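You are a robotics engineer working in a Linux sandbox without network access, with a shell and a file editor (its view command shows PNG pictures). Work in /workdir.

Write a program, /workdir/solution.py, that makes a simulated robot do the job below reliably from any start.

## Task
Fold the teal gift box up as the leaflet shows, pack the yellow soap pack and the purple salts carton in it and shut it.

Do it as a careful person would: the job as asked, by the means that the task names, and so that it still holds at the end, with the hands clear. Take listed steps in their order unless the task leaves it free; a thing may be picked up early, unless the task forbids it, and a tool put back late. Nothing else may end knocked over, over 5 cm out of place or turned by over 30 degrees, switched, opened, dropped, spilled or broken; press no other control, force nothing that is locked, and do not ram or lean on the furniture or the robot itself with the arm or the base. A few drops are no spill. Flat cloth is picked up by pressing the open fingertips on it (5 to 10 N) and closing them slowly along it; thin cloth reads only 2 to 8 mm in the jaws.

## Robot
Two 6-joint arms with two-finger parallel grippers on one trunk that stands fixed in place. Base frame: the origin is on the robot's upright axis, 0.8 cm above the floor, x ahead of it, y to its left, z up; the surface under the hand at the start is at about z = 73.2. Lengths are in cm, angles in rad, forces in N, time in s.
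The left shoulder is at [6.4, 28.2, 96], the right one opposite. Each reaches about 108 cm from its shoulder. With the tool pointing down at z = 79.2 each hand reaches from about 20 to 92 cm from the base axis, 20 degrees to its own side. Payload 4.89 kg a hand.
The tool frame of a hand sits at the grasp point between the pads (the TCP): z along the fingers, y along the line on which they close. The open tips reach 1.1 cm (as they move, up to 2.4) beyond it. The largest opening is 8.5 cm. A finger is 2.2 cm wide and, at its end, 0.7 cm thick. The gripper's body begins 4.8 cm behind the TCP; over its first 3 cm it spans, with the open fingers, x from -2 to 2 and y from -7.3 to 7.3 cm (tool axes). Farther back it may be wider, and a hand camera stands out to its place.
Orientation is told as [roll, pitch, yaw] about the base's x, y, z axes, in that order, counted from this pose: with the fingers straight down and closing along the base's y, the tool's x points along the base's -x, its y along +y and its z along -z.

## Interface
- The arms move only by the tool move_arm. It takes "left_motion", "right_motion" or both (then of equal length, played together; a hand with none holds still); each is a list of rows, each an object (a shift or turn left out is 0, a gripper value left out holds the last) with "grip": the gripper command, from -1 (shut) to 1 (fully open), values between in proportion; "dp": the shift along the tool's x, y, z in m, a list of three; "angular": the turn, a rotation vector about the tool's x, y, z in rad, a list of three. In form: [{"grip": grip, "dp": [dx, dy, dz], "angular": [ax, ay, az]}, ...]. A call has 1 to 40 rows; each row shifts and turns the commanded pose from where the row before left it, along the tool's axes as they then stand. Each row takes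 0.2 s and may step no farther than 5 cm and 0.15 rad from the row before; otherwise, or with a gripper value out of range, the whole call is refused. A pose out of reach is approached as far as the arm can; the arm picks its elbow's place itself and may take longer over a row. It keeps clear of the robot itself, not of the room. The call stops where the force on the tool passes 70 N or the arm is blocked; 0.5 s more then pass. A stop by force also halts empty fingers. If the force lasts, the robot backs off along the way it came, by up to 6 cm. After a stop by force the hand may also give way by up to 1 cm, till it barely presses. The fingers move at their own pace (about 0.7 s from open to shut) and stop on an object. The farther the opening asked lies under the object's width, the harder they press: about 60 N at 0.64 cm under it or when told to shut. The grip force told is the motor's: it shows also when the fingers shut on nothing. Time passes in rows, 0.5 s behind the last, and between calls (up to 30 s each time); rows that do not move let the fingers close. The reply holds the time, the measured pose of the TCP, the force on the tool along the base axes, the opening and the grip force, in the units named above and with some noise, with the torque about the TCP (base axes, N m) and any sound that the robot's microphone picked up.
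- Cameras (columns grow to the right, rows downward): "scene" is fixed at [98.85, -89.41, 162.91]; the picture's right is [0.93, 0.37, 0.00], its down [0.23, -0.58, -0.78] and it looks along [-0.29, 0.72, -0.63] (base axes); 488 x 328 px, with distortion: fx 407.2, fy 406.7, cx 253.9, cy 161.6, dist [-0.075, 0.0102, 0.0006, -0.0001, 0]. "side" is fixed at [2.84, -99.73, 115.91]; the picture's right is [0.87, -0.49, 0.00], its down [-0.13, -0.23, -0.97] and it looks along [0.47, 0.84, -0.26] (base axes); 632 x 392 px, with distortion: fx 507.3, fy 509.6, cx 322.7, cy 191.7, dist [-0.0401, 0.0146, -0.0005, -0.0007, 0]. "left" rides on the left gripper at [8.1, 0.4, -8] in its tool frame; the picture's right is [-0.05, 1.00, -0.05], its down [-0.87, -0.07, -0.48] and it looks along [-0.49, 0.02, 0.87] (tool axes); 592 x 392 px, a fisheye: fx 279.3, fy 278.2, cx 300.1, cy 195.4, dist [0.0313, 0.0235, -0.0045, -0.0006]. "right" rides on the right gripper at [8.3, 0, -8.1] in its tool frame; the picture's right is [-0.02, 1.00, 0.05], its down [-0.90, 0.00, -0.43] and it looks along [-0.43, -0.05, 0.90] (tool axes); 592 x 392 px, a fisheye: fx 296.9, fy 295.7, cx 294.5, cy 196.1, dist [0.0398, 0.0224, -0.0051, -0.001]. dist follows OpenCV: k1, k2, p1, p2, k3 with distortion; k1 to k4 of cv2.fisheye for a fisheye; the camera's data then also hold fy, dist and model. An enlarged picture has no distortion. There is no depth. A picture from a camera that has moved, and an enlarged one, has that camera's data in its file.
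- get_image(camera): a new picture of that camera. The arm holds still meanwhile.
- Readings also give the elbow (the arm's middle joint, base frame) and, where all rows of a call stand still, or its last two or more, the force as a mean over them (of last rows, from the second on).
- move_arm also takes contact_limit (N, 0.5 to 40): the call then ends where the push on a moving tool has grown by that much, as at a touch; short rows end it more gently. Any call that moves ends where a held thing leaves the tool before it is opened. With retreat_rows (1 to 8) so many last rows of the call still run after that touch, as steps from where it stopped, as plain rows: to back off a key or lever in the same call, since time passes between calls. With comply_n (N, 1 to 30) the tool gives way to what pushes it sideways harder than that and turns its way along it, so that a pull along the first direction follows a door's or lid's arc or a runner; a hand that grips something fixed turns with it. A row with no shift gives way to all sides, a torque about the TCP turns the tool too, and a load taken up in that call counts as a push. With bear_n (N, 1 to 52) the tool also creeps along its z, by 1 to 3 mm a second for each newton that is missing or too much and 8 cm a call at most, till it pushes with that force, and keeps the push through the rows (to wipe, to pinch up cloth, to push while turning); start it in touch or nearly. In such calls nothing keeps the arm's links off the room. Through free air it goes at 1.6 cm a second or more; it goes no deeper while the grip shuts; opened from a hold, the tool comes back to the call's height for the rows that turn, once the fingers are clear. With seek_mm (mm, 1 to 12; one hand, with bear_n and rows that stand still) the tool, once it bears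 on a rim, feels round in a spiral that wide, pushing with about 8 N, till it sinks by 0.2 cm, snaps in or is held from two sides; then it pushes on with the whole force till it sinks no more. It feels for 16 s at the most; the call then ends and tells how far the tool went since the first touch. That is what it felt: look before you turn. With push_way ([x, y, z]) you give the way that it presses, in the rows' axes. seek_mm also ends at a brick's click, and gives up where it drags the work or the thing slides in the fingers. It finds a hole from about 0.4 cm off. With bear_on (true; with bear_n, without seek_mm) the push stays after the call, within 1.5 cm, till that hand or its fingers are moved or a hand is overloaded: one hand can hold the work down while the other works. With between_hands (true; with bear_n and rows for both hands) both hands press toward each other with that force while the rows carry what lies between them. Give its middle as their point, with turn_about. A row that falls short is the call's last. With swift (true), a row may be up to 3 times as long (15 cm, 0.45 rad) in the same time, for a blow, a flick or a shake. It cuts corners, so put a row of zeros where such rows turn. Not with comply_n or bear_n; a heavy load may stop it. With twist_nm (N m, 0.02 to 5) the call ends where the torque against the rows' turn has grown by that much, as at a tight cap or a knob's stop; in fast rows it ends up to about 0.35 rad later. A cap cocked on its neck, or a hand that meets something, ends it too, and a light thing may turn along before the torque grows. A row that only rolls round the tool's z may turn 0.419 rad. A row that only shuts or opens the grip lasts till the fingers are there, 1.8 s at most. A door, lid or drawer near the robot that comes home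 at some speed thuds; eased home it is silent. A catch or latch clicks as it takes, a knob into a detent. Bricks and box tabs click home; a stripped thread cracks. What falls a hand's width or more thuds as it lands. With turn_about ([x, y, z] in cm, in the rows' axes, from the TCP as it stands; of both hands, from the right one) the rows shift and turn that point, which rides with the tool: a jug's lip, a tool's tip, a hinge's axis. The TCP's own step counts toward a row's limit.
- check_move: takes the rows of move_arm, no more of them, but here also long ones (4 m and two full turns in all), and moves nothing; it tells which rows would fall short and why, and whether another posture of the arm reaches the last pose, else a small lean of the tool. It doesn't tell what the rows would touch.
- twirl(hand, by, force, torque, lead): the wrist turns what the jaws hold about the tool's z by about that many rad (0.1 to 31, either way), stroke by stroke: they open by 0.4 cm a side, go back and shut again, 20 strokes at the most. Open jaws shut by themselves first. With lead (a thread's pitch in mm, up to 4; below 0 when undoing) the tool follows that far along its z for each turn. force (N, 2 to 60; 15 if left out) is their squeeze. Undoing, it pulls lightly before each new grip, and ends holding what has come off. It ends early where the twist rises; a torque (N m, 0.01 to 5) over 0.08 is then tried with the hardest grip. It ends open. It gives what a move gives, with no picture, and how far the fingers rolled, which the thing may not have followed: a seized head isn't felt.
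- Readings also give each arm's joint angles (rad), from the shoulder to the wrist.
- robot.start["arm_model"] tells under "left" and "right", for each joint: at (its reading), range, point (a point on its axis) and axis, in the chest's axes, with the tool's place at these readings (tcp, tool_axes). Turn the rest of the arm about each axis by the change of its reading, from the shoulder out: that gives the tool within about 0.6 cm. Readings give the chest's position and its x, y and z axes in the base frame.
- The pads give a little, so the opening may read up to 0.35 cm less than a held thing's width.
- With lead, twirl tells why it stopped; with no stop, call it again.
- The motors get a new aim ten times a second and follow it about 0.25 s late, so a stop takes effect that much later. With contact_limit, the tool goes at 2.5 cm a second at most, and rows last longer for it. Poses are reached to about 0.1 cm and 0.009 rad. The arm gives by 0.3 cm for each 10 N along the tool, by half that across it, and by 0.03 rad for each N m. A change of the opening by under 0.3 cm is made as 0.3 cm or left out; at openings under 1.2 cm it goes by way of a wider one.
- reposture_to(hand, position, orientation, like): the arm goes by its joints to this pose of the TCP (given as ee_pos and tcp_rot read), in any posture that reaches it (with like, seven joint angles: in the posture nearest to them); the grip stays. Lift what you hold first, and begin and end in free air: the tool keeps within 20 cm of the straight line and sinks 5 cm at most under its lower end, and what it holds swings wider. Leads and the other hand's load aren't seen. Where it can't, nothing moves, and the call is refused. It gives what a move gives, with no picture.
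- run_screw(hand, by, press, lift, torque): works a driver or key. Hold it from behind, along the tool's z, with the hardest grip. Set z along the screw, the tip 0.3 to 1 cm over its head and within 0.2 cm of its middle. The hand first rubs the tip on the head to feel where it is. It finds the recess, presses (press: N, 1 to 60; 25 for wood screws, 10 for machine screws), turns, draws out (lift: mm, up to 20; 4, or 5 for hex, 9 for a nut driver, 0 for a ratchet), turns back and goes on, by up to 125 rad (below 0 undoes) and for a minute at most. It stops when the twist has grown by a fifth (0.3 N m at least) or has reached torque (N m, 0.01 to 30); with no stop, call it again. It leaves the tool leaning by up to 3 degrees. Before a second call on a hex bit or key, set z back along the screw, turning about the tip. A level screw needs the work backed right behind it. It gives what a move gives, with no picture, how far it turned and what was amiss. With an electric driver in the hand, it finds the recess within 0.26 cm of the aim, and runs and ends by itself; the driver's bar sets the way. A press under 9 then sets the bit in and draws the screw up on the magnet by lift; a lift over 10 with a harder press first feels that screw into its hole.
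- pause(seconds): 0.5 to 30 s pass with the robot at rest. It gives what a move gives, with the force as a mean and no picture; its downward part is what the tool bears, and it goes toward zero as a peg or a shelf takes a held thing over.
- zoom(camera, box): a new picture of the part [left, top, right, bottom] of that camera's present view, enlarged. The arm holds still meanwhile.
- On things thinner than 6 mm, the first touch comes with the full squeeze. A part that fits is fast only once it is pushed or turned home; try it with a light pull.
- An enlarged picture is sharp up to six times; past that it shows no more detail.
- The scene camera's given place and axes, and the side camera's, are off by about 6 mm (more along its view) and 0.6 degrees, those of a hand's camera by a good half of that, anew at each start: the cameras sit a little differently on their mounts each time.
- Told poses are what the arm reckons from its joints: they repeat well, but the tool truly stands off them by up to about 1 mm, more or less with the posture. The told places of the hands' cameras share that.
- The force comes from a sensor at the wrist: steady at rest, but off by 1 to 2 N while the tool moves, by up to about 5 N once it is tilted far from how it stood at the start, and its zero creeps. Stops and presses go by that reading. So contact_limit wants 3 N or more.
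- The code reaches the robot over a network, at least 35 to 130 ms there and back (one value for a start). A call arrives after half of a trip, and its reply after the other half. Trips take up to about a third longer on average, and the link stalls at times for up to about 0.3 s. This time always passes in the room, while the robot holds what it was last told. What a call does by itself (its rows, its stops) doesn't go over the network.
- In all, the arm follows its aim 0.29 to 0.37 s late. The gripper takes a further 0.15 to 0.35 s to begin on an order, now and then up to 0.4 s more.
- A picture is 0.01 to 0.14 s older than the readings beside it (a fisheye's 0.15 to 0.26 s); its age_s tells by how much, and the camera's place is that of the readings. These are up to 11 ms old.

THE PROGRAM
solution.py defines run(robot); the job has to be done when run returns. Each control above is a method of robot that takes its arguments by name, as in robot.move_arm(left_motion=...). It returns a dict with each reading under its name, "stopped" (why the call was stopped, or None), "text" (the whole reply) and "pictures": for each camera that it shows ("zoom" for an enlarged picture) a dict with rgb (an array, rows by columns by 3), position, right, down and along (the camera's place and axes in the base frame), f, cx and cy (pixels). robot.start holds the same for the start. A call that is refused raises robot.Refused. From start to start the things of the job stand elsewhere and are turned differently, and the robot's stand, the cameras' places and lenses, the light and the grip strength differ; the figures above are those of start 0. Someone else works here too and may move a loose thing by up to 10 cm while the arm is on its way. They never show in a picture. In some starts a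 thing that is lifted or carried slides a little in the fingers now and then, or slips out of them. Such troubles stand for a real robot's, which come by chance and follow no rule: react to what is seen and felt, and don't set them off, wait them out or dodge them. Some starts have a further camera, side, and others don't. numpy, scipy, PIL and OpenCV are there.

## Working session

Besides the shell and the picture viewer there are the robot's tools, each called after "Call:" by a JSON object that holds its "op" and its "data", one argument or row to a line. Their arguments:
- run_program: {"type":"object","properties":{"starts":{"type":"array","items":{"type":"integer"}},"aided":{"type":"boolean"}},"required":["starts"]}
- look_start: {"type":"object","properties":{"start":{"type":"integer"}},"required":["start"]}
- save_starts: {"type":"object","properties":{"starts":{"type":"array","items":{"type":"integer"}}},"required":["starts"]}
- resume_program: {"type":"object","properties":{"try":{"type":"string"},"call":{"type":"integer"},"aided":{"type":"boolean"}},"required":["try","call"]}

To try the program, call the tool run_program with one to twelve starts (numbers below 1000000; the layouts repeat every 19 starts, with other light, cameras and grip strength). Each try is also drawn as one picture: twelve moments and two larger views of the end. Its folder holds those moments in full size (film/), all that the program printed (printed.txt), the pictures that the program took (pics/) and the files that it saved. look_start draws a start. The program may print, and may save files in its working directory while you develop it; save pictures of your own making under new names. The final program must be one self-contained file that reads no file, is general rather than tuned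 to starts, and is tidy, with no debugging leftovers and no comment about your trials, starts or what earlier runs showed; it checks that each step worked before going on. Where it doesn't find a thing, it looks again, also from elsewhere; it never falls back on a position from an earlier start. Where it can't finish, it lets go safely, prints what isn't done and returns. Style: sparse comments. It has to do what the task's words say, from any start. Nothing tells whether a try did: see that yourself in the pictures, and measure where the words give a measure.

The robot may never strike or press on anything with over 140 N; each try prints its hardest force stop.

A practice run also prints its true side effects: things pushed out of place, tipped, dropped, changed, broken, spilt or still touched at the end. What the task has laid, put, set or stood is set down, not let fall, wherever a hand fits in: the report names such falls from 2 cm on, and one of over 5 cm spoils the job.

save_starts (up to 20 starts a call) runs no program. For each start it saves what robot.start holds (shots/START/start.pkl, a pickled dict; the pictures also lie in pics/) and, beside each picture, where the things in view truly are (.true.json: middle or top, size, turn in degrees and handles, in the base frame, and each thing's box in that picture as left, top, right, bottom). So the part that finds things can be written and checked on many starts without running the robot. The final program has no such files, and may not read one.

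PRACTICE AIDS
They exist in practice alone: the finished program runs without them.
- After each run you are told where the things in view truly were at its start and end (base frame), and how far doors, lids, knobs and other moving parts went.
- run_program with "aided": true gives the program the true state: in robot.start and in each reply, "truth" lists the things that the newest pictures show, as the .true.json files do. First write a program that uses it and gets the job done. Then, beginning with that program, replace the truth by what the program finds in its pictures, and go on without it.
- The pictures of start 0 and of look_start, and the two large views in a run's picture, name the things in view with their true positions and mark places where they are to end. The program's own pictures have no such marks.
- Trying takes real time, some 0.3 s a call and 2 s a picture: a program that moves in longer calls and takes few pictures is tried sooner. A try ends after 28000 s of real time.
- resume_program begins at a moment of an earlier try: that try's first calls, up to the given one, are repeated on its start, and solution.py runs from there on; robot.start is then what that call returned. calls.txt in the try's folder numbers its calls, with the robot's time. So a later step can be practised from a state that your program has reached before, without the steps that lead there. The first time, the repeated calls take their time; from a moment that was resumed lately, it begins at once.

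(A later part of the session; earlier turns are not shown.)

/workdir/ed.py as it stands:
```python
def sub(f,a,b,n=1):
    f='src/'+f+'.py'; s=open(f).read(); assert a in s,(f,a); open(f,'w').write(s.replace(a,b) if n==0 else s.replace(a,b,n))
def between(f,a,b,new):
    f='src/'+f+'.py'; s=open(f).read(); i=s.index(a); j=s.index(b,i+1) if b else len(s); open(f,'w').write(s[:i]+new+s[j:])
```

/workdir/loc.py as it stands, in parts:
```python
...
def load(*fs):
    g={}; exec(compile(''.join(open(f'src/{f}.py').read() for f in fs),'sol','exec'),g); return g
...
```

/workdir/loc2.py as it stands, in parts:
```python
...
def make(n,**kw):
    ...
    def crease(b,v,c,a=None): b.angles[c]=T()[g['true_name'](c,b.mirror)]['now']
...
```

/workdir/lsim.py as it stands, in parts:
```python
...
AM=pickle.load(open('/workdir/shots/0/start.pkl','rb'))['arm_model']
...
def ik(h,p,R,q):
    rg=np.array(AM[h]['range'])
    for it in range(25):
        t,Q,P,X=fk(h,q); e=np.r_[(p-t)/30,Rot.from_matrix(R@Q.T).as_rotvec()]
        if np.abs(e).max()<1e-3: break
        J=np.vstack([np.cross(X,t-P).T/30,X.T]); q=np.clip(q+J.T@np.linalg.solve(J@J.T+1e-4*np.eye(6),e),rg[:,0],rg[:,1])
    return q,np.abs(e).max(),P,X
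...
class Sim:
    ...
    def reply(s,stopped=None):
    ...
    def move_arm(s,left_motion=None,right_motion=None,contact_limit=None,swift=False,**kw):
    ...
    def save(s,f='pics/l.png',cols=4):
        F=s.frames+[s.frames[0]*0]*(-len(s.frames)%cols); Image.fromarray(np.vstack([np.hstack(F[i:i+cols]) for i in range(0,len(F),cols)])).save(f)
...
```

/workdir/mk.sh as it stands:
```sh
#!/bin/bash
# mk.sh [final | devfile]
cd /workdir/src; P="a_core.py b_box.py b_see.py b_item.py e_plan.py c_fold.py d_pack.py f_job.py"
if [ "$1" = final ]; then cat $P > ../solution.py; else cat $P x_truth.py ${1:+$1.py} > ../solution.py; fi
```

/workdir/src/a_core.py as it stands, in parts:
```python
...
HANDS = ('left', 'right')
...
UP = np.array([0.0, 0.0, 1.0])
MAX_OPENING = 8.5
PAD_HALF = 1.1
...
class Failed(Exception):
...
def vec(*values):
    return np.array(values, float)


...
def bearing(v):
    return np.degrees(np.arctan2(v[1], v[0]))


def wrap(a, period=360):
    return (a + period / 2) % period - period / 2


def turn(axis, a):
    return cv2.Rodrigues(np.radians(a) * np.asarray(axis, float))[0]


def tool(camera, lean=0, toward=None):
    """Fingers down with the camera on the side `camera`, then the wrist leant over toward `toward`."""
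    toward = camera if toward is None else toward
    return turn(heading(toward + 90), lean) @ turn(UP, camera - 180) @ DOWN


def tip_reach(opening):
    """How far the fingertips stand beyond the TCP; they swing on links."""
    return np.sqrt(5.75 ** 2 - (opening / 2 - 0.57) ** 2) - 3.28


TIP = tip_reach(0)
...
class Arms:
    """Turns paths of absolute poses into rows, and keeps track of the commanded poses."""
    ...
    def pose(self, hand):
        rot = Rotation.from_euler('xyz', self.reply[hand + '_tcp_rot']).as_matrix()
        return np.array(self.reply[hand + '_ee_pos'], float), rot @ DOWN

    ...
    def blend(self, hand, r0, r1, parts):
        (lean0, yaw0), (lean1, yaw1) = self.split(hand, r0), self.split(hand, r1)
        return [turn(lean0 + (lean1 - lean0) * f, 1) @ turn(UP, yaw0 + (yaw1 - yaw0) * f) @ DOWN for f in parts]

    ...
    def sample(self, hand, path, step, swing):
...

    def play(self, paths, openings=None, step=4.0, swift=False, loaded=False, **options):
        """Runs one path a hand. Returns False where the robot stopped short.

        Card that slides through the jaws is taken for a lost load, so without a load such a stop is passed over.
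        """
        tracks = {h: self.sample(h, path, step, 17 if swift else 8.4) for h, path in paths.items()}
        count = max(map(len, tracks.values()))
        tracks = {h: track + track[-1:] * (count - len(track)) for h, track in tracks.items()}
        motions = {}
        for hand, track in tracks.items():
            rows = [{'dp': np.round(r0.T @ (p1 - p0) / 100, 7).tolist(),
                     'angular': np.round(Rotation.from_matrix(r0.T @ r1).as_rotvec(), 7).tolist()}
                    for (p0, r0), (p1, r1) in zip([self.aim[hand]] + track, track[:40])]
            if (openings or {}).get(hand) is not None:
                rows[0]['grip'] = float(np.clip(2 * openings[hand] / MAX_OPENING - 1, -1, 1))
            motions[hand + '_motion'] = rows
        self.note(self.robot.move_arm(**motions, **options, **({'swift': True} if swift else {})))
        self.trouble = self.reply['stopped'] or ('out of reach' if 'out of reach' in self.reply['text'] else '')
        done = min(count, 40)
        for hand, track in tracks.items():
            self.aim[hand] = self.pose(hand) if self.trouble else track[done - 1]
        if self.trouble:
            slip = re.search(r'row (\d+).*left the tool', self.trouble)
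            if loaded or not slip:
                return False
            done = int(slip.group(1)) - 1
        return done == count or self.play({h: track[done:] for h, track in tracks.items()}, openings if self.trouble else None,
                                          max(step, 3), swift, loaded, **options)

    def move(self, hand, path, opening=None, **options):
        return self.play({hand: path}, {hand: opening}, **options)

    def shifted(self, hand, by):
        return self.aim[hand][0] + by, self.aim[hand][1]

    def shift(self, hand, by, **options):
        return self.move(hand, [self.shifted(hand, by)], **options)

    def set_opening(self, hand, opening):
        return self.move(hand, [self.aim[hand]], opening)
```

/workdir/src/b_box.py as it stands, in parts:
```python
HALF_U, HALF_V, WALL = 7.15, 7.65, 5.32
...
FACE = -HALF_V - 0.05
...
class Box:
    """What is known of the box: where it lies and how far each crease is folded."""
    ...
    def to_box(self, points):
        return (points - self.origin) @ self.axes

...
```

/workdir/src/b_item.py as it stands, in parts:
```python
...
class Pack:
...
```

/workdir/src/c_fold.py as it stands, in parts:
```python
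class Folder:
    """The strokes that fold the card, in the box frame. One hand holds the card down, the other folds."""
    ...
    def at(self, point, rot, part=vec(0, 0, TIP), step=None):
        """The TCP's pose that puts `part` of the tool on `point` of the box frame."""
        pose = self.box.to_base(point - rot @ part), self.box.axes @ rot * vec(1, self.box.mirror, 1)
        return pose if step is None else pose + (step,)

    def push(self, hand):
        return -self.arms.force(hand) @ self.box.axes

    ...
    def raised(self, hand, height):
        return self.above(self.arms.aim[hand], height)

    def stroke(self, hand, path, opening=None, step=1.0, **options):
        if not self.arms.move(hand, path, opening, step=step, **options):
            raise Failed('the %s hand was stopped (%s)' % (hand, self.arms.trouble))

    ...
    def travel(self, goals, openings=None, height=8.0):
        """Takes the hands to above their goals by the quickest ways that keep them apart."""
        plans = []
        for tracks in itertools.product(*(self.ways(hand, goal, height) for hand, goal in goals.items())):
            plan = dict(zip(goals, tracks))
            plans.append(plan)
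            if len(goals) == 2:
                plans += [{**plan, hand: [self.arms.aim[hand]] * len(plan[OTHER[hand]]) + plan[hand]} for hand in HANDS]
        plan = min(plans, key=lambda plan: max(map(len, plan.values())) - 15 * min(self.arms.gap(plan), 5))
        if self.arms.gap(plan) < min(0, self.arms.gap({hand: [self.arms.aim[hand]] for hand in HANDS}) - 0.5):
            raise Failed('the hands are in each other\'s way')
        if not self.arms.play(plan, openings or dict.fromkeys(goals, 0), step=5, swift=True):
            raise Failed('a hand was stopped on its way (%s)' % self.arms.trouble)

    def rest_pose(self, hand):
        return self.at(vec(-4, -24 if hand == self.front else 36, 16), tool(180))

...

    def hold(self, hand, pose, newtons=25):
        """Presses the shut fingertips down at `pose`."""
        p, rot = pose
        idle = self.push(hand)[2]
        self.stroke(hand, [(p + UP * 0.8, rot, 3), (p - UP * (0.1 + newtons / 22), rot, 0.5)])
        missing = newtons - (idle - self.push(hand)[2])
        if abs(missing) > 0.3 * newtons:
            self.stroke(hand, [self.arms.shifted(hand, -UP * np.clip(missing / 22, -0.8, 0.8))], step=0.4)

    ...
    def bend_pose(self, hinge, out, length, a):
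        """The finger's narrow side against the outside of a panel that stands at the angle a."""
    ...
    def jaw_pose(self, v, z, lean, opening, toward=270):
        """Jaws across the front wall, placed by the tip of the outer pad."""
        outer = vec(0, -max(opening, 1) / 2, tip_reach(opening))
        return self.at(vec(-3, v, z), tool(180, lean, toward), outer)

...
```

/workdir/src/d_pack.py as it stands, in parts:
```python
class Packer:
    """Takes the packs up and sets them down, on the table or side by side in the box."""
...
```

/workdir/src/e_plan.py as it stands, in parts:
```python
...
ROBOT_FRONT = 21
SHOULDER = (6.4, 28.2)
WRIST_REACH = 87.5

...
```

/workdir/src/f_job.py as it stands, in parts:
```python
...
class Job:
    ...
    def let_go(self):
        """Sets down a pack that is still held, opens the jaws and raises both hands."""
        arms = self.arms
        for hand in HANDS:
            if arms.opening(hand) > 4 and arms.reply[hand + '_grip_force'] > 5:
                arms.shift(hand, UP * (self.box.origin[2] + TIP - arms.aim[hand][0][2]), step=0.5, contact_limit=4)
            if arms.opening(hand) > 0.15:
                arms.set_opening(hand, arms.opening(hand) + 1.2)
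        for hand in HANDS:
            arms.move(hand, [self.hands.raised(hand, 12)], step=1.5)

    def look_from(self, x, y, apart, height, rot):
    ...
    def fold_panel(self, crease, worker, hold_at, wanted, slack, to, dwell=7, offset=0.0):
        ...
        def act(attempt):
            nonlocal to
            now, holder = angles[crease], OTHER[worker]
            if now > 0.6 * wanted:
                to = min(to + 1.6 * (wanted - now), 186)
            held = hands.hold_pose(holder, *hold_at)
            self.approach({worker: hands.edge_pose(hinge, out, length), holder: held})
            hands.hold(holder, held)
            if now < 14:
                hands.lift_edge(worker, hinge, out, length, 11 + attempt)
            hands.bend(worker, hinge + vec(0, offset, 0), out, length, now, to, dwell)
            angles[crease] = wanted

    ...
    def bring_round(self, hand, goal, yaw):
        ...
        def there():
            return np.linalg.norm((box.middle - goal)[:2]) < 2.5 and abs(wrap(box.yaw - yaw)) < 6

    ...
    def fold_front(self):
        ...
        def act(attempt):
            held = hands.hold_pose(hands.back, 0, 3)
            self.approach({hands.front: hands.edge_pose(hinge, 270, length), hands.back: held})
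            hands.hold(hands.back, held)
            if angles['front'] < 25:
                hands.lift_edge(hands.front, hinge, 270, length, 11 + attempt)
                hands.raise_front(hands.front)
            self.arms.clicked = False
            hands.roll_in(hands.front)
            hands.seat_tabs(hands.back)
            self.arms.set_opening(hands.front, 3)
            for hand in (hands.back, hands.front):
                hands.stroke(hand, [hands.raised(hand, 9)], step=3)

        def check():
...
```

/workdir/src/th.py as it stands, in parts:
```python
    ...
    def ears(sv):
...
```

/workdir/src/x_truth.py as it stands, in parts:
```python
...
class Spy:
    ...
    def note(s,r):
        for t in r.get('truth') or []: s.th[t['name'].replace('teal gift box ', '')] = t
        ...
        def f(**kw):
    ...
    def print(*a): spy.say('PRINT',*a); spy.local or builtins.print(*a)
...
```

```bash
cd /workdir && grep -n -A48 'def raise_front' old/c_fold.py | cut -c1-190
```

```text
151:    def raise_front(self, hand):
152-        """From under its lip, stands the front wall up and creases the inner wall over."""
153-        path = [self.at(self.inner_wall_point(wall, roll, INNER), tool(270, lean), LEADING - UP * lap)
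154-                for wall, roll, lean, lap in ((0, 16, 0, 1.35), (5, 25, 8, 1.8), (13, 36, 20, 2.3), (26, 40, 28, 2.7))]
155-        p, rot = path[0]
156-        clear = p - self.axes[:, 1] * 0.9
157-        path = [(vec(*clear[:2], self.arms.aim[hand][0][2]), rot, 2), (clear, rot, 1.5)] + path
158-        path += [self.at(self.inner_wall_point(wall, roll, reach), tool(270, 25), LEADING) for wall, roll, reach in
159-                 ((40, 38, 2.3), (56, 35, 2.3), (72, 33, 2.5), (86, 32, 2.9), (90, 48, 3.4), (90, 70, 3.7), (90, 92, 3.7))]
160-        self.stroke(hand, path)
161-        self.arms.wait(3)
162-        self.stroke(hand, [self.at(vec(0, v, z), tool(270, 25), LEADING) for v, z in ((-5, 9), (-8, 10.5), (-13, 11))], step=2)
163-
164-    def jaw_pose(self, v, z, lean, opening, toward=270):
165-        """Jaws across the front wall, placed by the tip of the outer pad."""
166-        outer = vec(0, -max(opening, 1) / 2, tip_reach(opening))
167-        return self.at(vec(-3, v, z), tool(180, lean, toward), outer)
168-
169-    def roll_in(self, hand):
170-        """Takes the front wall between the jaws and folds the inner wall down over the ears."""
171-        path = [self.jaw_pose(v, z, 42, 5.2) for v, z in ((-21, 3.2), (-15.5, 4.2), (-12, 4.4), (-9.5, 3.9), (FACE, 3.7))]
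172-        self.travel({hand: path[0]}, {hand: 5.2})
173-        self.stroke(hand, path, step=1.4)
174-        self.stroke(hand, [self.jaw_pose(FACE, 3.7, 42, 3.8)] * 2
175-                    + [self.jaw_pose(FACE, z, lean, 3.8) for z, lean in ((3.5, 28), (3.2, 14), (2.8, 0))], 3.8)
176-        for opening in (2.4, 1.5):
177-            self.arms.move(hand, [self.jaw_pose(FACE - 0.05, 2.2, 0, opening)] * 3, opening)
178-        self.arms.move(hand, [self.jaw_pose(FACE - 0.05, 2.2, lean, 1.5, 180) for lean in (8, 16, 24, 32)])
179-        self.arms.move(hand, [self.jaw_pose(FACE - 0.05, 2.2, 32, 1, 180)] * 3, 0.9)
180-
181-    def seat_tabs(self, hand):
182-        p, rot = self.at(vec(3, -HALF_V + 0.5, WALL + 0.6), tool(90, 8, 0))
183-        self.travel({hand: (p, rot)}, height=9)
184-        self.stroke(hand, [(p + UP * 0.5, rot)])
185-        for i in range(6):
186-            self.arms.shift(hand, -UP * 0.55, step=0.3)
187-
188-    @staticmethod
189-    def lid_point(wall, lid, reach, outside=CARD / 2):
190-        def way(a):
191-            return vec(0, cos(a), sin(a))
192-        return vec(0, HALF_V, CARD / 2) + way(wall) * WALL + way(wall + lid) * reach + way(wall + lid - 90) * outside
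193-
194-    def wing_pose(self, wall):
195-        """Jaws on the near wing, with the lid and the back wall raised as one."""
196-        swing, hinge = turn((1, 0, 0), wall), vec(0, HALF_V, CARD / 2)
197-        point = vec(-LID_HALF + 2.2 * sin(7), WALL + 8, 2.2)
198-        return self.at(hinge + swing @ point, swing @ turn((0, 1, 0), 7) @ tool(90, 28))
199-
```

```bash
cd /workdir
grep -E 'lift_edge|hold|slid' runs/035_start0/log.txt | head -12 | cut -c1-120; grep -E 'lift_edge|hold|slid' runs/034_start*/log.txt | grep -B4 -E 'slid' | head; cat > t.py <<'E'
exec(open('vt.py').read())
import lsim
print(np.array(lsim.AM['left']['range']).T)
class R: start={h+k:v for h in HANDS for k,v in(('_tcp_rot',[0,0,0]),('_ee_pos',[50,0,90]))}
for y in(-8,-3.4,2):
  for x in np.arange(60,72,.5):
    b=Box((x,y,74.5),0); f=Folder(Arms(R),b); q=np.array(lsim.AM['left']['at']); bad=[]
    for yaw in(180,135,90,45): q,e,_,_=lsim.ik('left',vec(65,5,85),tool(-yaw+0),q)
    for a in range(15,170,5):
        p,r=f.bend_pose(vec(7.15,0,0),0,5.32,a); q,e,P,_=lsim.ik('left',p,r,q)
        bad.append((np.linalg.norm(P[4]-P[1]),abs(q[3]),e,a))
    m=min(bad,key=lambda t:t[1]); 
    if m[1]<.5: print(y,x,'elbow %.2f err %.3f a=%d'%m[1:],'stretch %.1f'%np.hypot(x+22-6.4,y-28.2))
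    if m[2]>.004: break
E
python3 t.py
```

```text
20 hold t=30 rF=-7,-1,23
21 lift_edge t=32 lF=-3,-0,7
22 lift_edge t=34 lF=-3,11,3
23 lift_edge t=38 Rs=6 box=68.0,8.6,107
PRINT fold a side up: the finger slid off the edge
33 hold t=54 rF=-6,-2,23
34 lift_edge t=56 lF=-2,-0,7
35 lift_edge t=58 lF=-4,8,1
36 lift_edge t=61 Rs=50 box=68.1,8.6,107 lF=-3,7,3
59 hold t=112 lF=-5,-0,30
60 lift_edge t=115 rF=-2,-1,4
61 lift_edge t=117 Ls=2 rF=17,3,0
[[-2.97 -1.66  0.    0.03 -1.15 -2.97 -3.05]
 [ 2.97  1.95  0.    2.86  4.76  2.97  3.05]]
-8 60.0 elbow 0.39 err 0.462 a=55 stretch 83.8
```

```bash
cd /workdir && cat > t.py <<'E'
exec(open('vt.py').read())
import lsim
m=lsim.AM['left']; print(np.c_[m['point'],m['axis'],m['at']],m['tcp'])
class R: start={h+k:v for h in HANDS for k,v in(('_tcp_rot',[0,0,0]),('_ee_pos',[50,0,90]))}
for y in(-8,-3.4,2):
  for x in np.arange(58,72,1):
    b=Box((x,y,74.5),0); f=Folder(Arms(R),b); q=np.array(lsim.AM['left']['at']); bad=[]
    for yaw in(0,0): q,e,_,_=lsim.ik('left',vec(65,5,85),tool(180),q)
    for r in f.arms.blend('left',tool(180),tool(0),np.linspace(0,1,9)): q,e,_,_=lsim.ik('left',vec(65,5,85),r,q)
    for a in range(15,170,5):
        p,r=f.bend_pose(vec(7.15,0,0),0,5.32,a); q,e,P,_=lsim.ik('left',p,r,q)
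        bad.append((0,abs(q[3]),e,a,q.copy()))
    m=min(bad,key=lambda t:t[1]); 
    if m[1]<.6: print(y,x,'elbow %.2f err %.3f a=%d'%m[1:4],m[4],'stretch %.1f'%np.hypot(x+22-6.4,y-28.2))
    if m[2]>.004: break
E
python3 t.py; sed -n 69,70p runs/035_start6/calls.txt | cut -c1-200
```

```text
[[ 6.   42.    0.    0.    0.   -1.   -0.03]
 [ 6.4  28.21  0.   -0.03  1.    0.   -0.04]
 [ 6.4  28.21  0.    0.    0.    0.    0.  ]
 [ 4.24 41.25 42.46 -0.03  1.    0.    1.98]
 [40.81 42.32 28.37  0.03 -1.    0.    1.94]
 [41.18 29.62 28.37  1.    0.03  0.    1.57]
 [51.18 29.91 18.38 -0.    0.    1.   -0.03]] [51.2, 29.9, 4.18]
-8 58 elbow 0.56 err 0.000 a=55 [ 0.45  1.18  0.    0.56  1.39  1.41 -2.72] stretch 82.0
-8 59 elbow 0.48 err 0.000 a=55 [ 0.44  1.22  0.    0.48  1.35  1.41 -2.73] stretch 82.9
-8 60 elbow 0.39 err 0.000 a=55 [ 0.44  1.27  0.    0.39  1.3   1.41 -2.73] stretch 83.8
-8 61 elbow 0.26 err 0.000 a=55 [ 0.44  1.33  0.    0.26  1.24  1.41 -2.73] stretch 84.7
-8 62 elbow 0.03 err 0.091 a=55 [ 0.43  1.5   0.    0.03  1.05  1.41 -2.74] stretch 85.6
-3.4 61 elbow 0.55 err 0.000 a=55 [ 0.39  1.18  0.    0.55  1.38  1.43 -2.78] stretch 82.9
-3.4 62 elbow 0.47 err 0.000 a=55 [ 0.38  1.22  0.    0.47  1.34  1.43 -2.78] stretch 83.8
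-3.4 63 elbow 0.37 err 0.000 a=55 [ 0.38  1.27  0.    0.37  1.28  1.43 -2.79] stretch 84.7
-3.4 64 elbow 0.23 err 0.000 a=55 [ 0.37  1.34  0.    0.23  1.21  1.43 -2.79] stretch 85.6
-3.4 65 elbow 0.03 err 0.012 a=55 [ 0.37  1.57  0.    0.03  0.96  1.43 -2.8 ] stretch 86.6
2 64 elbow 0.55 err 0.000 a=55 [ 0.32  1.18  0.    0.55  1.37  1.45 -2.85] stretch 83.8
2 65 elbow 0.46 err 0.000 a=55 [ 0.31  1.23  0.    0.46  1.32  1.45 -2.85] stretch 84.8
2 66 elbow 0.35 err 0.000 a=55 [ 0.31  1.28  0.    0.35  1.27  1.46 -2.85] stretch 85.7
2 67 elbow 0.19 err 0.000 a=55 [ 0.31  1.36  0.    0.19  1.18  1.46 -2.86] stretch 86.7
2 68 elbow 0.03 err 0.211 a=60 [ 0.3   1.46  0.    0.03  1.05  1.46 -2.86] stretch 87.6
69 127.4 s move_arm
70 129.7 s move_arm
```

```bash
cd /workdir && cat > e1.py <<'E'
from ed import *
between('a_core',"    def play(self","    def move(self",'''    def play(self, paths, openings=None, step=4.0, swift=False, loaded=False, **options):
        """Runs one path a hand, with one opening or one a row. Returns False where the robot stopped short.

        Card that slides through the jaws is taken for a lost load, so without a load such a stop is passed over.
        """
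        tracks = {h: self.sample(h, path, step, 17 if swift else 8.4) for h, path in paths.items()}
        count = max(map(len, tracks.values()))
        tracks = {h: track + track[-1:] * (count - len(track)) for h, track in tracks.items()}
        openings = {h: np.atleast_1d(opening) for h, opening in (openings or {}).items() if opening is not None}
        motions = {}
        for hand, track in tracks.items():
            rows = [{'dp': np.round(r0.T @ (p1 - p0) / 100, 7).tolist(),
                     'angular': np.round(Rotation.from_matrix(r0.T @ r1).as_rotvec(), 7).tolist()}
                    for (p0, r0), (p1, r1) in zip([self.aim[hand]] + track, track[:40])]
            for row, opening in zip(rows, openings.get(hand, ())):
                row['grip'] = float(np.clip(2 * opening / MAX_OPENING - 1, -1, 1))
            motions[hand + '_motion'] = rows
        self.note(self.robot.move_arm(**motions, **options, **({'swift': True} if swift else {})))
        self.trouble = self.reply['stopped'] or ('out of reach' if 'out of reach' in self.reply['text'] else '')
        if self.trouble:
            rest = {hand: [aim] for hand, aim in self.aim.items()}
            self.aim = {hand: self.pose(hand) for hand in HANDS}
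            slip = re.search(r'row (\\d+).*left the tool', self.trouble)
            if loaded or not slip:
                return False
            done = int(slip.group(1)) - 1
        else:
            rest, done = {}, min(count, 40)
            self.aim.update({hand: track[done - 1] for hand, track in tracks.items()})
        rest.update({hand: track[done:] for hand, track in tracks.items()})
        openings = {hand: opening[min(done, len(opening) - 1):] for hand, opening in openings.items()}
        return done == count or self.play(rest, openings, max(step, 3), swift, loaded, **options)

''')
sub('c_fold',"""            raise Failed('a hand was stopped on its way (%s)' % self.arms.trouble)
""","""            raise Failed('a hand was stopped on its way (%s)' % self.arms.trouble)
""")
sub('e_plan',"""SHOULDER = (6.4, 28.2)
WRIST_REACH = 87.5""","""ARM_BASE = (6, 42)
WRIST_REACH = 90""")
sub('e_plan',"SHOULDER","ARM_BASE",0)
sub('f_job',"< 2.5 and abs(wrap(box.yaw - yaw)) < 6","< 1.5 and abs(wrap(box.yaw - yaw)) < 6")
sub('f_job',"""            arms.move(hand, [self.hands.raised(hand, 12)], step=1.5)
""","""            p, rot = self.hands.raised(hand, 12)
            if not arms.move(hand, [(p, rot)], step=1.5):
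                arms.move(hand, [(p, tool(bearing(rot[:, 0])))], step=1.5)
""")
sub('f_job',"11 + attempt","14 + attempt",0)
sub('c_fold',"newtons=25","newtons=30")
sub('c_fold',"""((40, 38, 2.3), (56, 35, 2.3), (72, 33, 2.5), (86, 32, 2.9), (90, 48, 3.4), (90, 70, 3.7), (90, 92, 3.7))]""",
"""((40, 38, 2.4), (56, 35, 2.9), (72, 33, 3.7), (88, 32, 4.5), (88, 52, 4.3), (85, 76, 4.0), (82, 100, 3.7))]""")
between('c_fold',"    def jaw_pose","    @staticmethod\n    def lid_point",'''    def jaw_pose(self, v, z, lean, opening):
        """Jaws across the front wall, placed by the tip of the outer pad."""
        outer = vec(0, -max(opening, 0.9) / 2, tip_reach(opening))
        return self.at(vec(-3.6, v, z), tool(180, lean, 270), outer)

    def roll_in(self, hand):
        """Takes the front wall between the jaws and folds the inner wall down over the ears.

        The inner pad only ever slides toward the crease. That keeps the tabs high, so that they clear the floor.
        """
        path = [self.jaw_pose(v, z, 42, 6.2) for v, z in ((-21, 3.2), (-15.5, 4.2), (-12, 4.2), (-9.5, 3.8), (FACE, 3.5))]
        self.travel({hand: path[0]}, {hand: 6.2})
        self.stroke(hand, path, step=1.4)
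        stages = np.array([(3.5, 42, 6.2), (3.6, 27, 5.0), (3.6, 10, 3.9), (3.3, 0, 2.7), (3.3, 0, 1.4)])
        stages = np.vstack([np.linspace(a, b, 4)[1:] for a, b in zip(stages, stages[1:])])
        path = [self.jaw_pose(FACE, *stage) for stage in stages]
        self.stroke(hand, [self.arms.aim[hand]] + path + path[-1:], stages[:, 2], step=2)

    def seat_tabs(self, hand):
        """Pinches the wall ever harder and strokes it down, till the tabs click into the floor."""
        for opening in (0.6, 0.4, 0.2):
            self.stroke(hand, [self.jaw_pose(FACE - 0.1, 3.3, 0, 0.9)], 1.5)
            self.stroke(hand, [self.arms.aim[hand]] * 3, opening)
            idle = self.push(hand)[2]
            for _ in range(9):
                if self.arms.clicked or idle - self.push(hand)[2] > 56 or self.box.to_box(self.arms.pose(hand)[0])[2] < TIP + 1.2:
                    break
                self.arms.shift(hand, -UP * 0.5, step=0.25)
            if self.arms.clicked:
                return
            self.arms.move(hand, [self.arms.pose(hand)], step=0.6)
            self.arms.set_opening(hand, 1.5)

''')
sub('f_job',"""            hands.seat_tabs(hands.back)
            self.arms.set_opening(hands.front, 3)
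            for hand in (hands.back, hands.front):
                hands.stroke(hand, [hands.raised(hand, 9)], step=3)
""","""            hands.seat_tabs(hands.front)
            self.arms.move(hands.front, [self.arms.pose(hands.front)], step=0.6)
            self.arms.set_opening(hands.front, 6.2)
            hands.stroke(hands.front, [hands.raised(hands.front, 9)], step=2)
""")
open('src/x_truth.py','a').write('''
def resumed(spy,s):
    class E(Eyes):
        def __init__(e,arms): e.arms=arms; e.mounts=s['mounts']; e.first=[]
    globals()['Eyes']=E; job=Job(spy); b=job.box; b.origin,b.yaw,b.mirror=s['origin'],s['yaw'],s['mirror']; b.angles.update(s['angles']); job.loose=s['loose']
    job.hands=Folder(job.arms,b); job.packer=Packer(job.hands,job.eyes); job.packs={k:Pack(k,*v) for k,v in s['packs'].items()}
    return job
''')
E
python3 e1.py; cat > rs.py <<'E'
"""rs.py TRY N 'code' : dev build that resumes with the snapshot taken at call N"""
import sys,pickle,os,textwrap,base64
r=[r for r in pickle.load(open(f'runs/{sys.argv[1]}/rec.pkl','rb')) if r['n']<=int(sys.argv[2])][-1]
open('src/t_res.py','w').write(f"\ndef dev(spy):\n    import base64\n    s,th=pickle.loads(base64.b64decode({base64.b64encode(pickle.dumps((r['after'],r['truth'])))!r}))\n    spy.th={{**th,**spy.th}}; spy.n={sys.argv[2]}; job=resumed(spy,s); hands=job.hands; arms=job.arms\n"+textwrap.indent(sys.argv[3],'    ')+'\n')
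os.system('./mk.sh t_res'); print('snapshot at',r['n'])
E
python3 rs.py 035_start0 95 "globals()['ATTEMPTS']=1
job.fold_front()"; sed -n 93,96p runs/035_start0/calls.txt
```

```text
snapshot at 95
93 227.9 s pause
94 228.1 s get_image
95 228.4 s get_image
96 232.2 s move_arm
```

Call:
{"op": "resume_program", "data": {
  "try": "035_start0",
  "call": 95,
  "aided": true
}}

```text
start 0: the program ran to its end; ended at 288 s after 27 calls; force stops 0; side effects: none; picture: runs/036_start0/film.png
truly, at the start (base frame, cm): teal gift box middle [67.9, 8.7, 73.4], turned 107.0 degrees; yellow soap pack middle [70.0, -27.1, 74.2], turned -119.0 degrees; teal gift box inside top [67.7, 8.7, 73.5], turned 107.0 degrees; purple salts carton middle [58.9, 42.5, 74.2], turned -157.0 degrees; teal gift box left lid wing middle [51.0, -5.7, 73.4], turned to 0.0 degrees (shut 90.0, open 0.0); teal gift box left back ear middle [61.0, -3.7, 73.4], turned to 0.0 degrees (shut 90.0, open 0.0); teal gift box lid middle [48.7, 2.7, 73.4], turned to 0.0 degrees (shut 90.0, open 0.0); teal gift box back wall middle [58.0, 5.6, 73.4], turned to -0.0 degrees (shut 90.0, open 0.0); teal gift box right back ear middle [55.2, 15.0, 73.4], turned to 0.0 degrees (shut 90.0, open 0.0); teal gift box lid flap middle [39.8, -0.1, 73.4], turned to 0.0 degrees (shut 90.0, open 0.0); teal gift box left side middle [70.8, -0.6, 73.4], turned to -0.0 degrees (shut 90.0, open 0.0); teal gift box right side middle [64.9, 18.1, 73.4], turned to -0.0 degrees (shut 90.0, open 0.0); teal gift box right lid wing middle [45.8, 10.9, 73.4], turned to 0.0 degrees (shut 90.0, open 0.0); teal gift box right front ear middle [74.7, 21.1, 73.4], turned to -0.0 degrees (shut 90.0, open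 0.0); teal gift box left front ear middle [80.6, 2.4, 73.4], turned to -0.0 degrees (shut 90.0, open 0.0); teal gift box front wall middle [77.7, 11.8, 73.4], turned to -0.0 degrees (shut 90.0, open 0.0)
truly, at the end (base frame, cm): teal gift box middle [53.5, 6.4, 73.4], turned -179.0 degrees; yellow soap pack middle [70.0, -27.1, 74.2], turned -119.0 degrees; teal gift box inside top [53.5, 6.2, 73.5], turned -179.0 degrees; purple salts carton middle [58.9, 42.5, 74.2], turned -157.0 degrees; teal gift box wall top middle [53.3, 13.7, 78.7], turned to 79.0 degrees (shut 90.0, open 0.0); teal gift box left side middle [60.7, 6.5, 76.0], turned to 88.8 degrees (shut 90.0, open 0.0); teal gift box left front ear middle [57.6, 13.8, 76.1], turned to 89.6 degrees (shut 90.0, open 0.0); teal gift box inner wall middle [53.3, 13.4, 76.2], turned to 100.1 degrees (shut 90.0, open 0.0); teal gift box left back ear middle [57.9, -1.0, 76.1], turned to 86.5 degrees (shut 90.0, open 0.0); teal gift box front wall middle [53.3, 14.1, 76.0], turned to 89.6 degrees (shut 90.0, open 0.0); teal gift box left lid wing middle [62.6, -13.9, 73.4], turned to 0.0 degrees (shut 90.0, open 0.0); teal gift box lid middle [53.9, -13.7, 73.4], turned to -0.0 degrees (shut 90.0, open 0.0); teal gift box right front ear middle [49.0, 13.6, 76.1], turned to 89.6 degrees (shut 90.0, open 0.0); teal gift box lid flap middle [54.1, -23.1, 73.4], turned to 0.0 degrees (shut 90.0, open 0.0); teal gift box right side middle [46.2, 6.2, 76.0], turned to 88.8 degrees (shut 90.0, open 0.0); teal gift box right back ear middle [49.3, -1.1, 76.1], turned to 88.4 degrees (shut 90.0, open 0.0)
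truly, parts that move: teal gift box left lid wing turns from 90 (shut) to 0 (open) degrees: 0 at the start, 0 to 0 on the way, 0 at the end; teal gift box left back ear turns from 90 (shut) to 0 (open) degrees: 0 at the start, -72.3 to 148.7 on the way, 86.5 at the end; teal gift box lid turns from 90 (shut) to 0 (open) degrees: 0 at the start, 0 to 0 on the way, -0 at the end; teal gift box back wall turns from 90 (shut) to 0 (open) degrees: -0 at the start, -0.1 to -0 on the way, 0 at the end; teal gift box right back ear turns from 90 (shut) to 0 (open) degrees: 0 at the start, -71.4 to 151 on the way, 88.4 at the end; teal gift box lid flap turns from 90 (shut) to 0 (open) degrees: 0 at the start, 0 to 0 on the way, 0 at the end; teal gift box left side turns from 90 (shut) to 0 (open) degrees: -0 at the start, -0 to 159 on the way, 88.8 at the end; teal gift box right side turns from 90 (shut) to 0 (open) degrees: -0 at the start, -0 to 158.8 on the way, 88.8 at the end
```

```bash
cd /workdir && cut -c1-170 runs/036_start0/log.txt
```

```text
96 travel t=231 Ls=86 Rs=86 Lfe=87 Rfe=88 Lbe=86 Rbe=88 box=53.4,6.4,-179 soap=70.0,-27.1,74.2,-119 salts=58.9,42.5,74.2,-157
99 hold t=234 rF=-8,-1,35
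100 lift_edge t=236
101 lift_edge t=238 lF=-0,9,2
102 lift_edge t=242 T=9 I=42 lF=-2,12,10
103 raise_front t=249 Lfe=89 Rfe=89 F=87 T=19 I=104 lF=1,-1,8
104 raise_front t=253 I=105 lF=1,-1,7 rF=-6,-2,34
105 raise_front t=255 Lfe=87 Rfe=88 F=47 T=8 I=59 box=53.5,6.4,-179
106 travel t=258 w=6.24/0
107 roll_in t=262 Lfe=89 Rfe=89 F=87 I=65 w=6.29/1
108 roll_in t=266 Ls=87 Lfe=90 Rfe=90 F=90 T=26 I=127 lF=-3,-5,4 w=1.72/23
109 seat_tabs t=268 Rs=87 T=29 I=126 lF=0,-13,2 w=1.64/10
110 seat_tabs t=270 T=42 lF=0,-11,2 w=1.2/53
111 seat_tabs t=271 Ls=88 F=91 T=53 I=123 lF=-2,-3,12 w=0.97/28
112 seat_tabs t=273 Rs=88 F=90 T=59 I=120 lF=-6,-1,24 w=0.92/22
113 seat_tabs t=274 T=60 lF=-9,1,37 w=0.92/23
114 seat_tabs t=275 T=62 I=118 lF=-11,2,48 w=0.92/23
115 seat_tabs t=276 Ls=89 Rs=89 T=80 I=100 lF=-11,3,52 w=0.97/26 !! heard: click, click
116 act t=278 lF=6,-2,0 w=0.97/25
117 act t=280 T=79 w=6.24/0
118 act t=283 w=6.24/0
  == measure 0.91 n=122 err [-0.04 -0.05] 0.2 F=90/90 Ls=90/89 Lbe=88/86 Rs=89/89 Rbe=90/88
  == fold_front n=122 err [-0.04 -0.05] 0.2 F=90/90 Ls=90/89 Lbe=88/86 Rs=89/89 Rbe=90/88
```

```bash
cd /workdir
cat > t.py <<'E'
exec(open('vt.py').read())
import lsim,mujoco
s=lsim.Sim(box=(200,0,0),items=((200,60,0),(200,-60,0)))
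def gap(P):
    for h in P:
        q=np.array(lsim.AM[h]['at'])
        for r in A.blend(h,tool(180),P[h][1],np.linspace(0,1,7)): q,e,_,_=lsim.ik(h,P[h][0],r,q)
        s.q[h]=q; s.d.joint(h).qpos[:]=np.r_[P[h][0]/100,Rotation.from_matrix(P[h][1]).as_quat(scalar_first=True)]; s.d.qvel[:]=0
        for k in 'ab': s.d.joint(h+k).qpos[:]=.005
        s.w[h]=s.wn[h]=1
    s.gap=(99,); s.seen={}; s.play(P,P,.01); return '%5.1f%s'%(s.gap[0],'U' if any('UNREACHABLE' in k for k in s.seen) else ' ')
A=Arms(s)
for (l1,cam,l2,tw) in((0,90,20,90),(0,90,30,90),(0,90,20,45),(0,90,30,60),(0,0,25,80),(0,180,30,70),(12,90,25,70),(20,90,20,60)):
    o=[]
    for x,y,yaw in((50,-8,0),(58,-6,0),(66,2,0),(52,-16,0),(50,8,180),(58,6,180),(66,-2,180)):
        b=Box((x,y,74.4),yaw); b.mirror=1 if yaw==0 else -1; f=Folder(A,b)
        o.append(gap({f.front:f.at(vec(-4.2,-7.3,2.5),tool(180,l1)),f.back:f.at(vec(5,-7.15,5.6),tool(cam,l2,tw))}))
    print(l1,cam,l2,tw,*o)
E
python3 t.py
```

```text
0 90 20 90  -0.3   -0.3   -0.3   -0.3   -0.3   -0.3   -0.3 
0 90 30 90   0.7    0.7    0.7    0.7    0.7    0.7    0.7 
0 90 20 45  -0.4   -0.4   -0.4   -0.4   -0.4   -0.4   -0.4 
0 90 30 60   0.8    0.8    0.8    0.8    0.8    0.8    2.3 
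0 0 25 80   1.3    1.3    1.3    1.3    1.6    1.3    1.3 
0 180 30 70   0.2    0.2    0.2    0.2    0.2    0.2    0.2 
12 90 25 70   1.5    1.5    1.5    1.5    1.5    1.5    1.5 
20 90 20 60   3.1    3.1    3.1    3.1    3.1    3.1    3.1 
```

```bash
cd /workdir && cat > e1.py <<'E'
from ed import *
between('c_fold',"    def jaw_pose","    def roll_in",'''    def jaw_pose(self, v, z, lean, opening):
        """Jaws across the front wall, placed by the outer pad's lowest corner and leant clear of the other hand."""
        outer = vec(PAD_HALF, -opening / 2, tip_reach(opening))
        return self.at(vec(-4.4, v, z), turn((1, 0, 0), lean) @ tool(180, 24), outer)

''')
between('c_fold',"    def seat_tabs","    @staticmethod\n    def lid_point",'''    def seat_tabs(self, pinch):
        """One hand pinches the front wall together, the other presses on its top till the tabs click into the floor."""
        self.stroke(self.front, [self.jaw_pose(FACE - 0.1, 3.3, 0, 0.9)] * 3, pinch)
        self.stroke(self.front, [self.jaw_pose(FACE - 0.1, 2.1, 0, 0.9)], step=0.2)
        p, rot = self.at(vec(5, -HALF_V + 0.45, WALL + 0.6), tool(90, 14, 0))
        self.travel({self.back: (p, rot)}, height=9)
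        idle = self.push(self.back)[2]
        self.stroke(self.back, [(p + UP * 0.5, rot), (p - UP * 1.3, rot, 0.3)])
        for _ in range(6):
            if self.arms.clicked or idle - self.push(self.back)[2] > 54 or not self.arms.shift(self.back, -UP * 0.45, step=0.25):
                break
        self.arms.set_opening(self.front, 3)
        self.stroke(self.back, [self.raised(self.back, 9), self.rest_pose(self.back) + (4,)], step=2)
        self.arms.set_opening(self.front, 6.2)
        self.stroke(self.front, [self.raised(self.front, 9)], step=2)

''')
between('f_job',"            hands.seat_tabs(hands.front)","\n        def check","""            hands.seat_tabs(0.6 - 0.25 * (attempt % 2))
""")
E
python3 e1.py; python3 rs.py 035_start0 95 "globals()['ATTEMPTS']=1
job.fold_front(); globals()['ATTEMPTS']=3; job.fold_lid_edges(); job.pack(); job.shut()"
cat > t.py <<'E'
import loc2
g,s=loc2.make(17,box=(58,-6,0),angles={k:88 for k in('left side','right side','left front ear','right front ear','left back ear','right back ear')},items=((60,52,20),(60,-52,60)))
def dev(spy):
    job=g['Job'](spy); job.box.origin[:]=58,-6,s.z; g['ATTEMPTS']=1; job.fold_front()
g['dev']=dev; g['run'](s)
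E
python3 t.py 2>&1 | cut -c1-260 | tail -24
```

```text
snapshot at 95
14 seat_tabs t=37 F=61 T=29 I=86 box=57.8,-6.0,-0 rF=-0,-8,16 w=5.2/55 front wall/R_pad 5, wall top/R_pad 55, inner wall/R_pad 54
15 travel t=39 Lfe=87 Rfe=87 F=59 T=30 I=87 box=57.7,-5.5,0 inner wall/L front ear 4, inner wall/R front ear 8, front wall/R_pad 1, wall top/R_pad 57, inner wall/R_pad 54, front wall/L front ear 1, front wall/R front ear 1
16 seat_tabs t=41 T=28 I=89 box=57.8,-5.4,0 lF=1,-1,25 front wall/L front ear 1, inner wall/L front ear 13, inner wall/R front ear 31, wall top/R_pad 56, inner wall/R_pad 54, front wall/R front ear 1, inner wall/L_pad 28 GAP(3.8, 'L_cplb', 'R_blk')
17 seat_tabs t=42 I=90 lF=2,-1,34 inner wall/L front ear 28, front wall/R front ear 1, inner wall/R front ear 26, wall top/R_pad 56, inner wall/L_pad 36, inner wall/R_pad 54 GAP(3.8, 'L_cplb', 'R_blk')
18 seat_tabs t=43 Rs=89 T=26 I=91 lF=2,-1,43 inner wall/L front ear 47, inner wall/R front ear 18, wall top/R_pad 56, inner wall/L_pad 45, inner wall/R_pad 54 GAP(3.8, 'L_cplb', 'R_blk')
19 seat_tabs t=44 Rfe=88 T=25 I=92 lF=3,-1,52 inner wall/L front ear 62, inner wall/R front ear 10, wall top/R_pad 56, inner wall/L_pad 53, inner wall/R_pad 54 GAP(3.8, 'L_cplb', 'R_blk')
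20 seat_tabs t=44 Lfe=88 box=57.9,-5.4,0 lF=3,-1,60 inner wall/L front ear 75, inner wall/R front ear 6, wall top/R_pad 56, inner wall/L_pad 62, inner wall/R_pad 54 GAP(3.7, 'L_cplb', 'R_blk')
21 seat_tabs t=45 T=24 I=93 rF=3,-1,14 w=5.2/55 inner wall/L front ear 77, inner wall/R front ear 3, wall top/R_pad 56, inner wall/L_pad 60, inner wall/R_pad 54 GAP(3.7, 'L_cplb', 'R_blk')
22 seat_tabs t=49 Lfe=87 F=58 T=30 I=87 box=57.8,-5.4,0 inner wall/L front ear 30, wall top/R_pad 56, inner wall/L_pad 16, inner wall/R_pad 54 GAP(3.7, 'L_cplb', 'R_blk')
23 seat_tabs t=50 Rs=88 Lfe=88 F=42 T=15 I=57 box=57.8,-4.3,-0 w=6.2/0
24 seat_tabs t=51 F=41 T=14 I=55 w=6.2/0
  == measure 1.00 n=26 err [0. 0.] 0.0 F=90/41
Traceback (most recent call last):
  File "/workdir/t.py", line 5, in <module>
    g['dev']=dev; g['run'](s)
                  ~~~~~~~~^^^
  File "sol", line 1332, in run
  File "/workdir/t.py", line 4, in dev
    job=g['Job'](spy); job.box.origin[:]=58,-6,s.z; g['ATTEMPTS']=1; job.fold_front()
                                                                     ~~~~~~~~~~~~~~^^
  File "sol", line 1329, in g
  File "sol", line 1215, in fold_front
  File "sol", line 968, in persist
Failed: could not lock the front wall
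```

```bash
cd /workdir && cat > t.py <<'E'
import loc2,sys
g,s=loc2.make(17,box=(58,-6,0),angles={k:88 for k in('left side','right side','left front ear','right front ear','left back ear','right back ear')},items=((60,52,20),(60,-52,60)),**eval(sys.argv[1] if sys.argv[1:] else '{}'))
def dev(spy):
    job=g['Job'](spy); job.box.origin[:]=58,-6,s.z; g['ATTEMPTS']=1
    r=job.hands.roll_in
    def rr(h): s.view=((40,-7,9),(0,-7,6),620); s.film=3; r(h); s.film=0; s.frames=s.frames[-8:]; s.save()
    job.hands.roll_in=rr
    try: job.fold_front()
    except g['Failed']: print('FAILED')
g['dev']=dev; g['run'](s)
E
python3 t.py 2>&1 | cut -c1-260 | head -12
```

```text
1 travel t=3 Ls=88 Rs=88 Lfe=88 Rfe=88 Lbe=88 Rbe=88 box=58.0,-6.0,-0 soap=60.0,52.0,75.4,20 salts=60.0,-52.0,75.3,60
3 hold t=6 lF=0,0,29
4 lift_edge t=8 rF=0,-0,6 table/R_pad 8
5 lift_edge t=10 rF=0,-10,1 table/R_pad 2, inner wall/R_pad 11
6 lift_edge t=13 T=12 I=39 box=58.0,-5.8,0 rF=2,-10,8 inner wall/R_pad 16
7 raise_front t=20 Rfe=87 F=62 T=43 I=73 box=58.0,-5.9,0 rF=-1,0,12 inner wall/R_pad 19, inner wall/L front ear 12, inner wall/R front ear 11
8 raise_front t=23 T=42 I=74 lF=0,3,29 rF=-1,0,12 inner wall/L front ear 8, inner wall/R front ear 6, inner wall/R_pad 12
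9 raise_front t=25 Rfe=88 F=36 T=21 I=39 inner wall/R_pad 2
10 travel t=27 box=58.0,-6.0,0 w=6.2/0
11 roll_in t=30 Ls=89 Lfe=89 Rfe=89 F=82 T=8 I=42 box=57.9,-5.9,-0 rF=-3,-11,10 w=6.38/17 inner wall/R_pad 17, front wall/R_pad 24
12 roll_in t=34 Ls=88 Lfe=88 Rfe=88 F=68 T=20 I=87 box=57.8,-5.9,-1 w=5.2/55 front wall/R_pad 45, inner wall/R_pad 55, wall top/R_pad 53
13 seat_tabs t=35 F=66 T=23 box=57.8,-6.0,-1 rF=-2,1,-4 w=5.2/55 wall top/R_pad 54, inner wall/R_pad 56, front wall/R_pad 1
```

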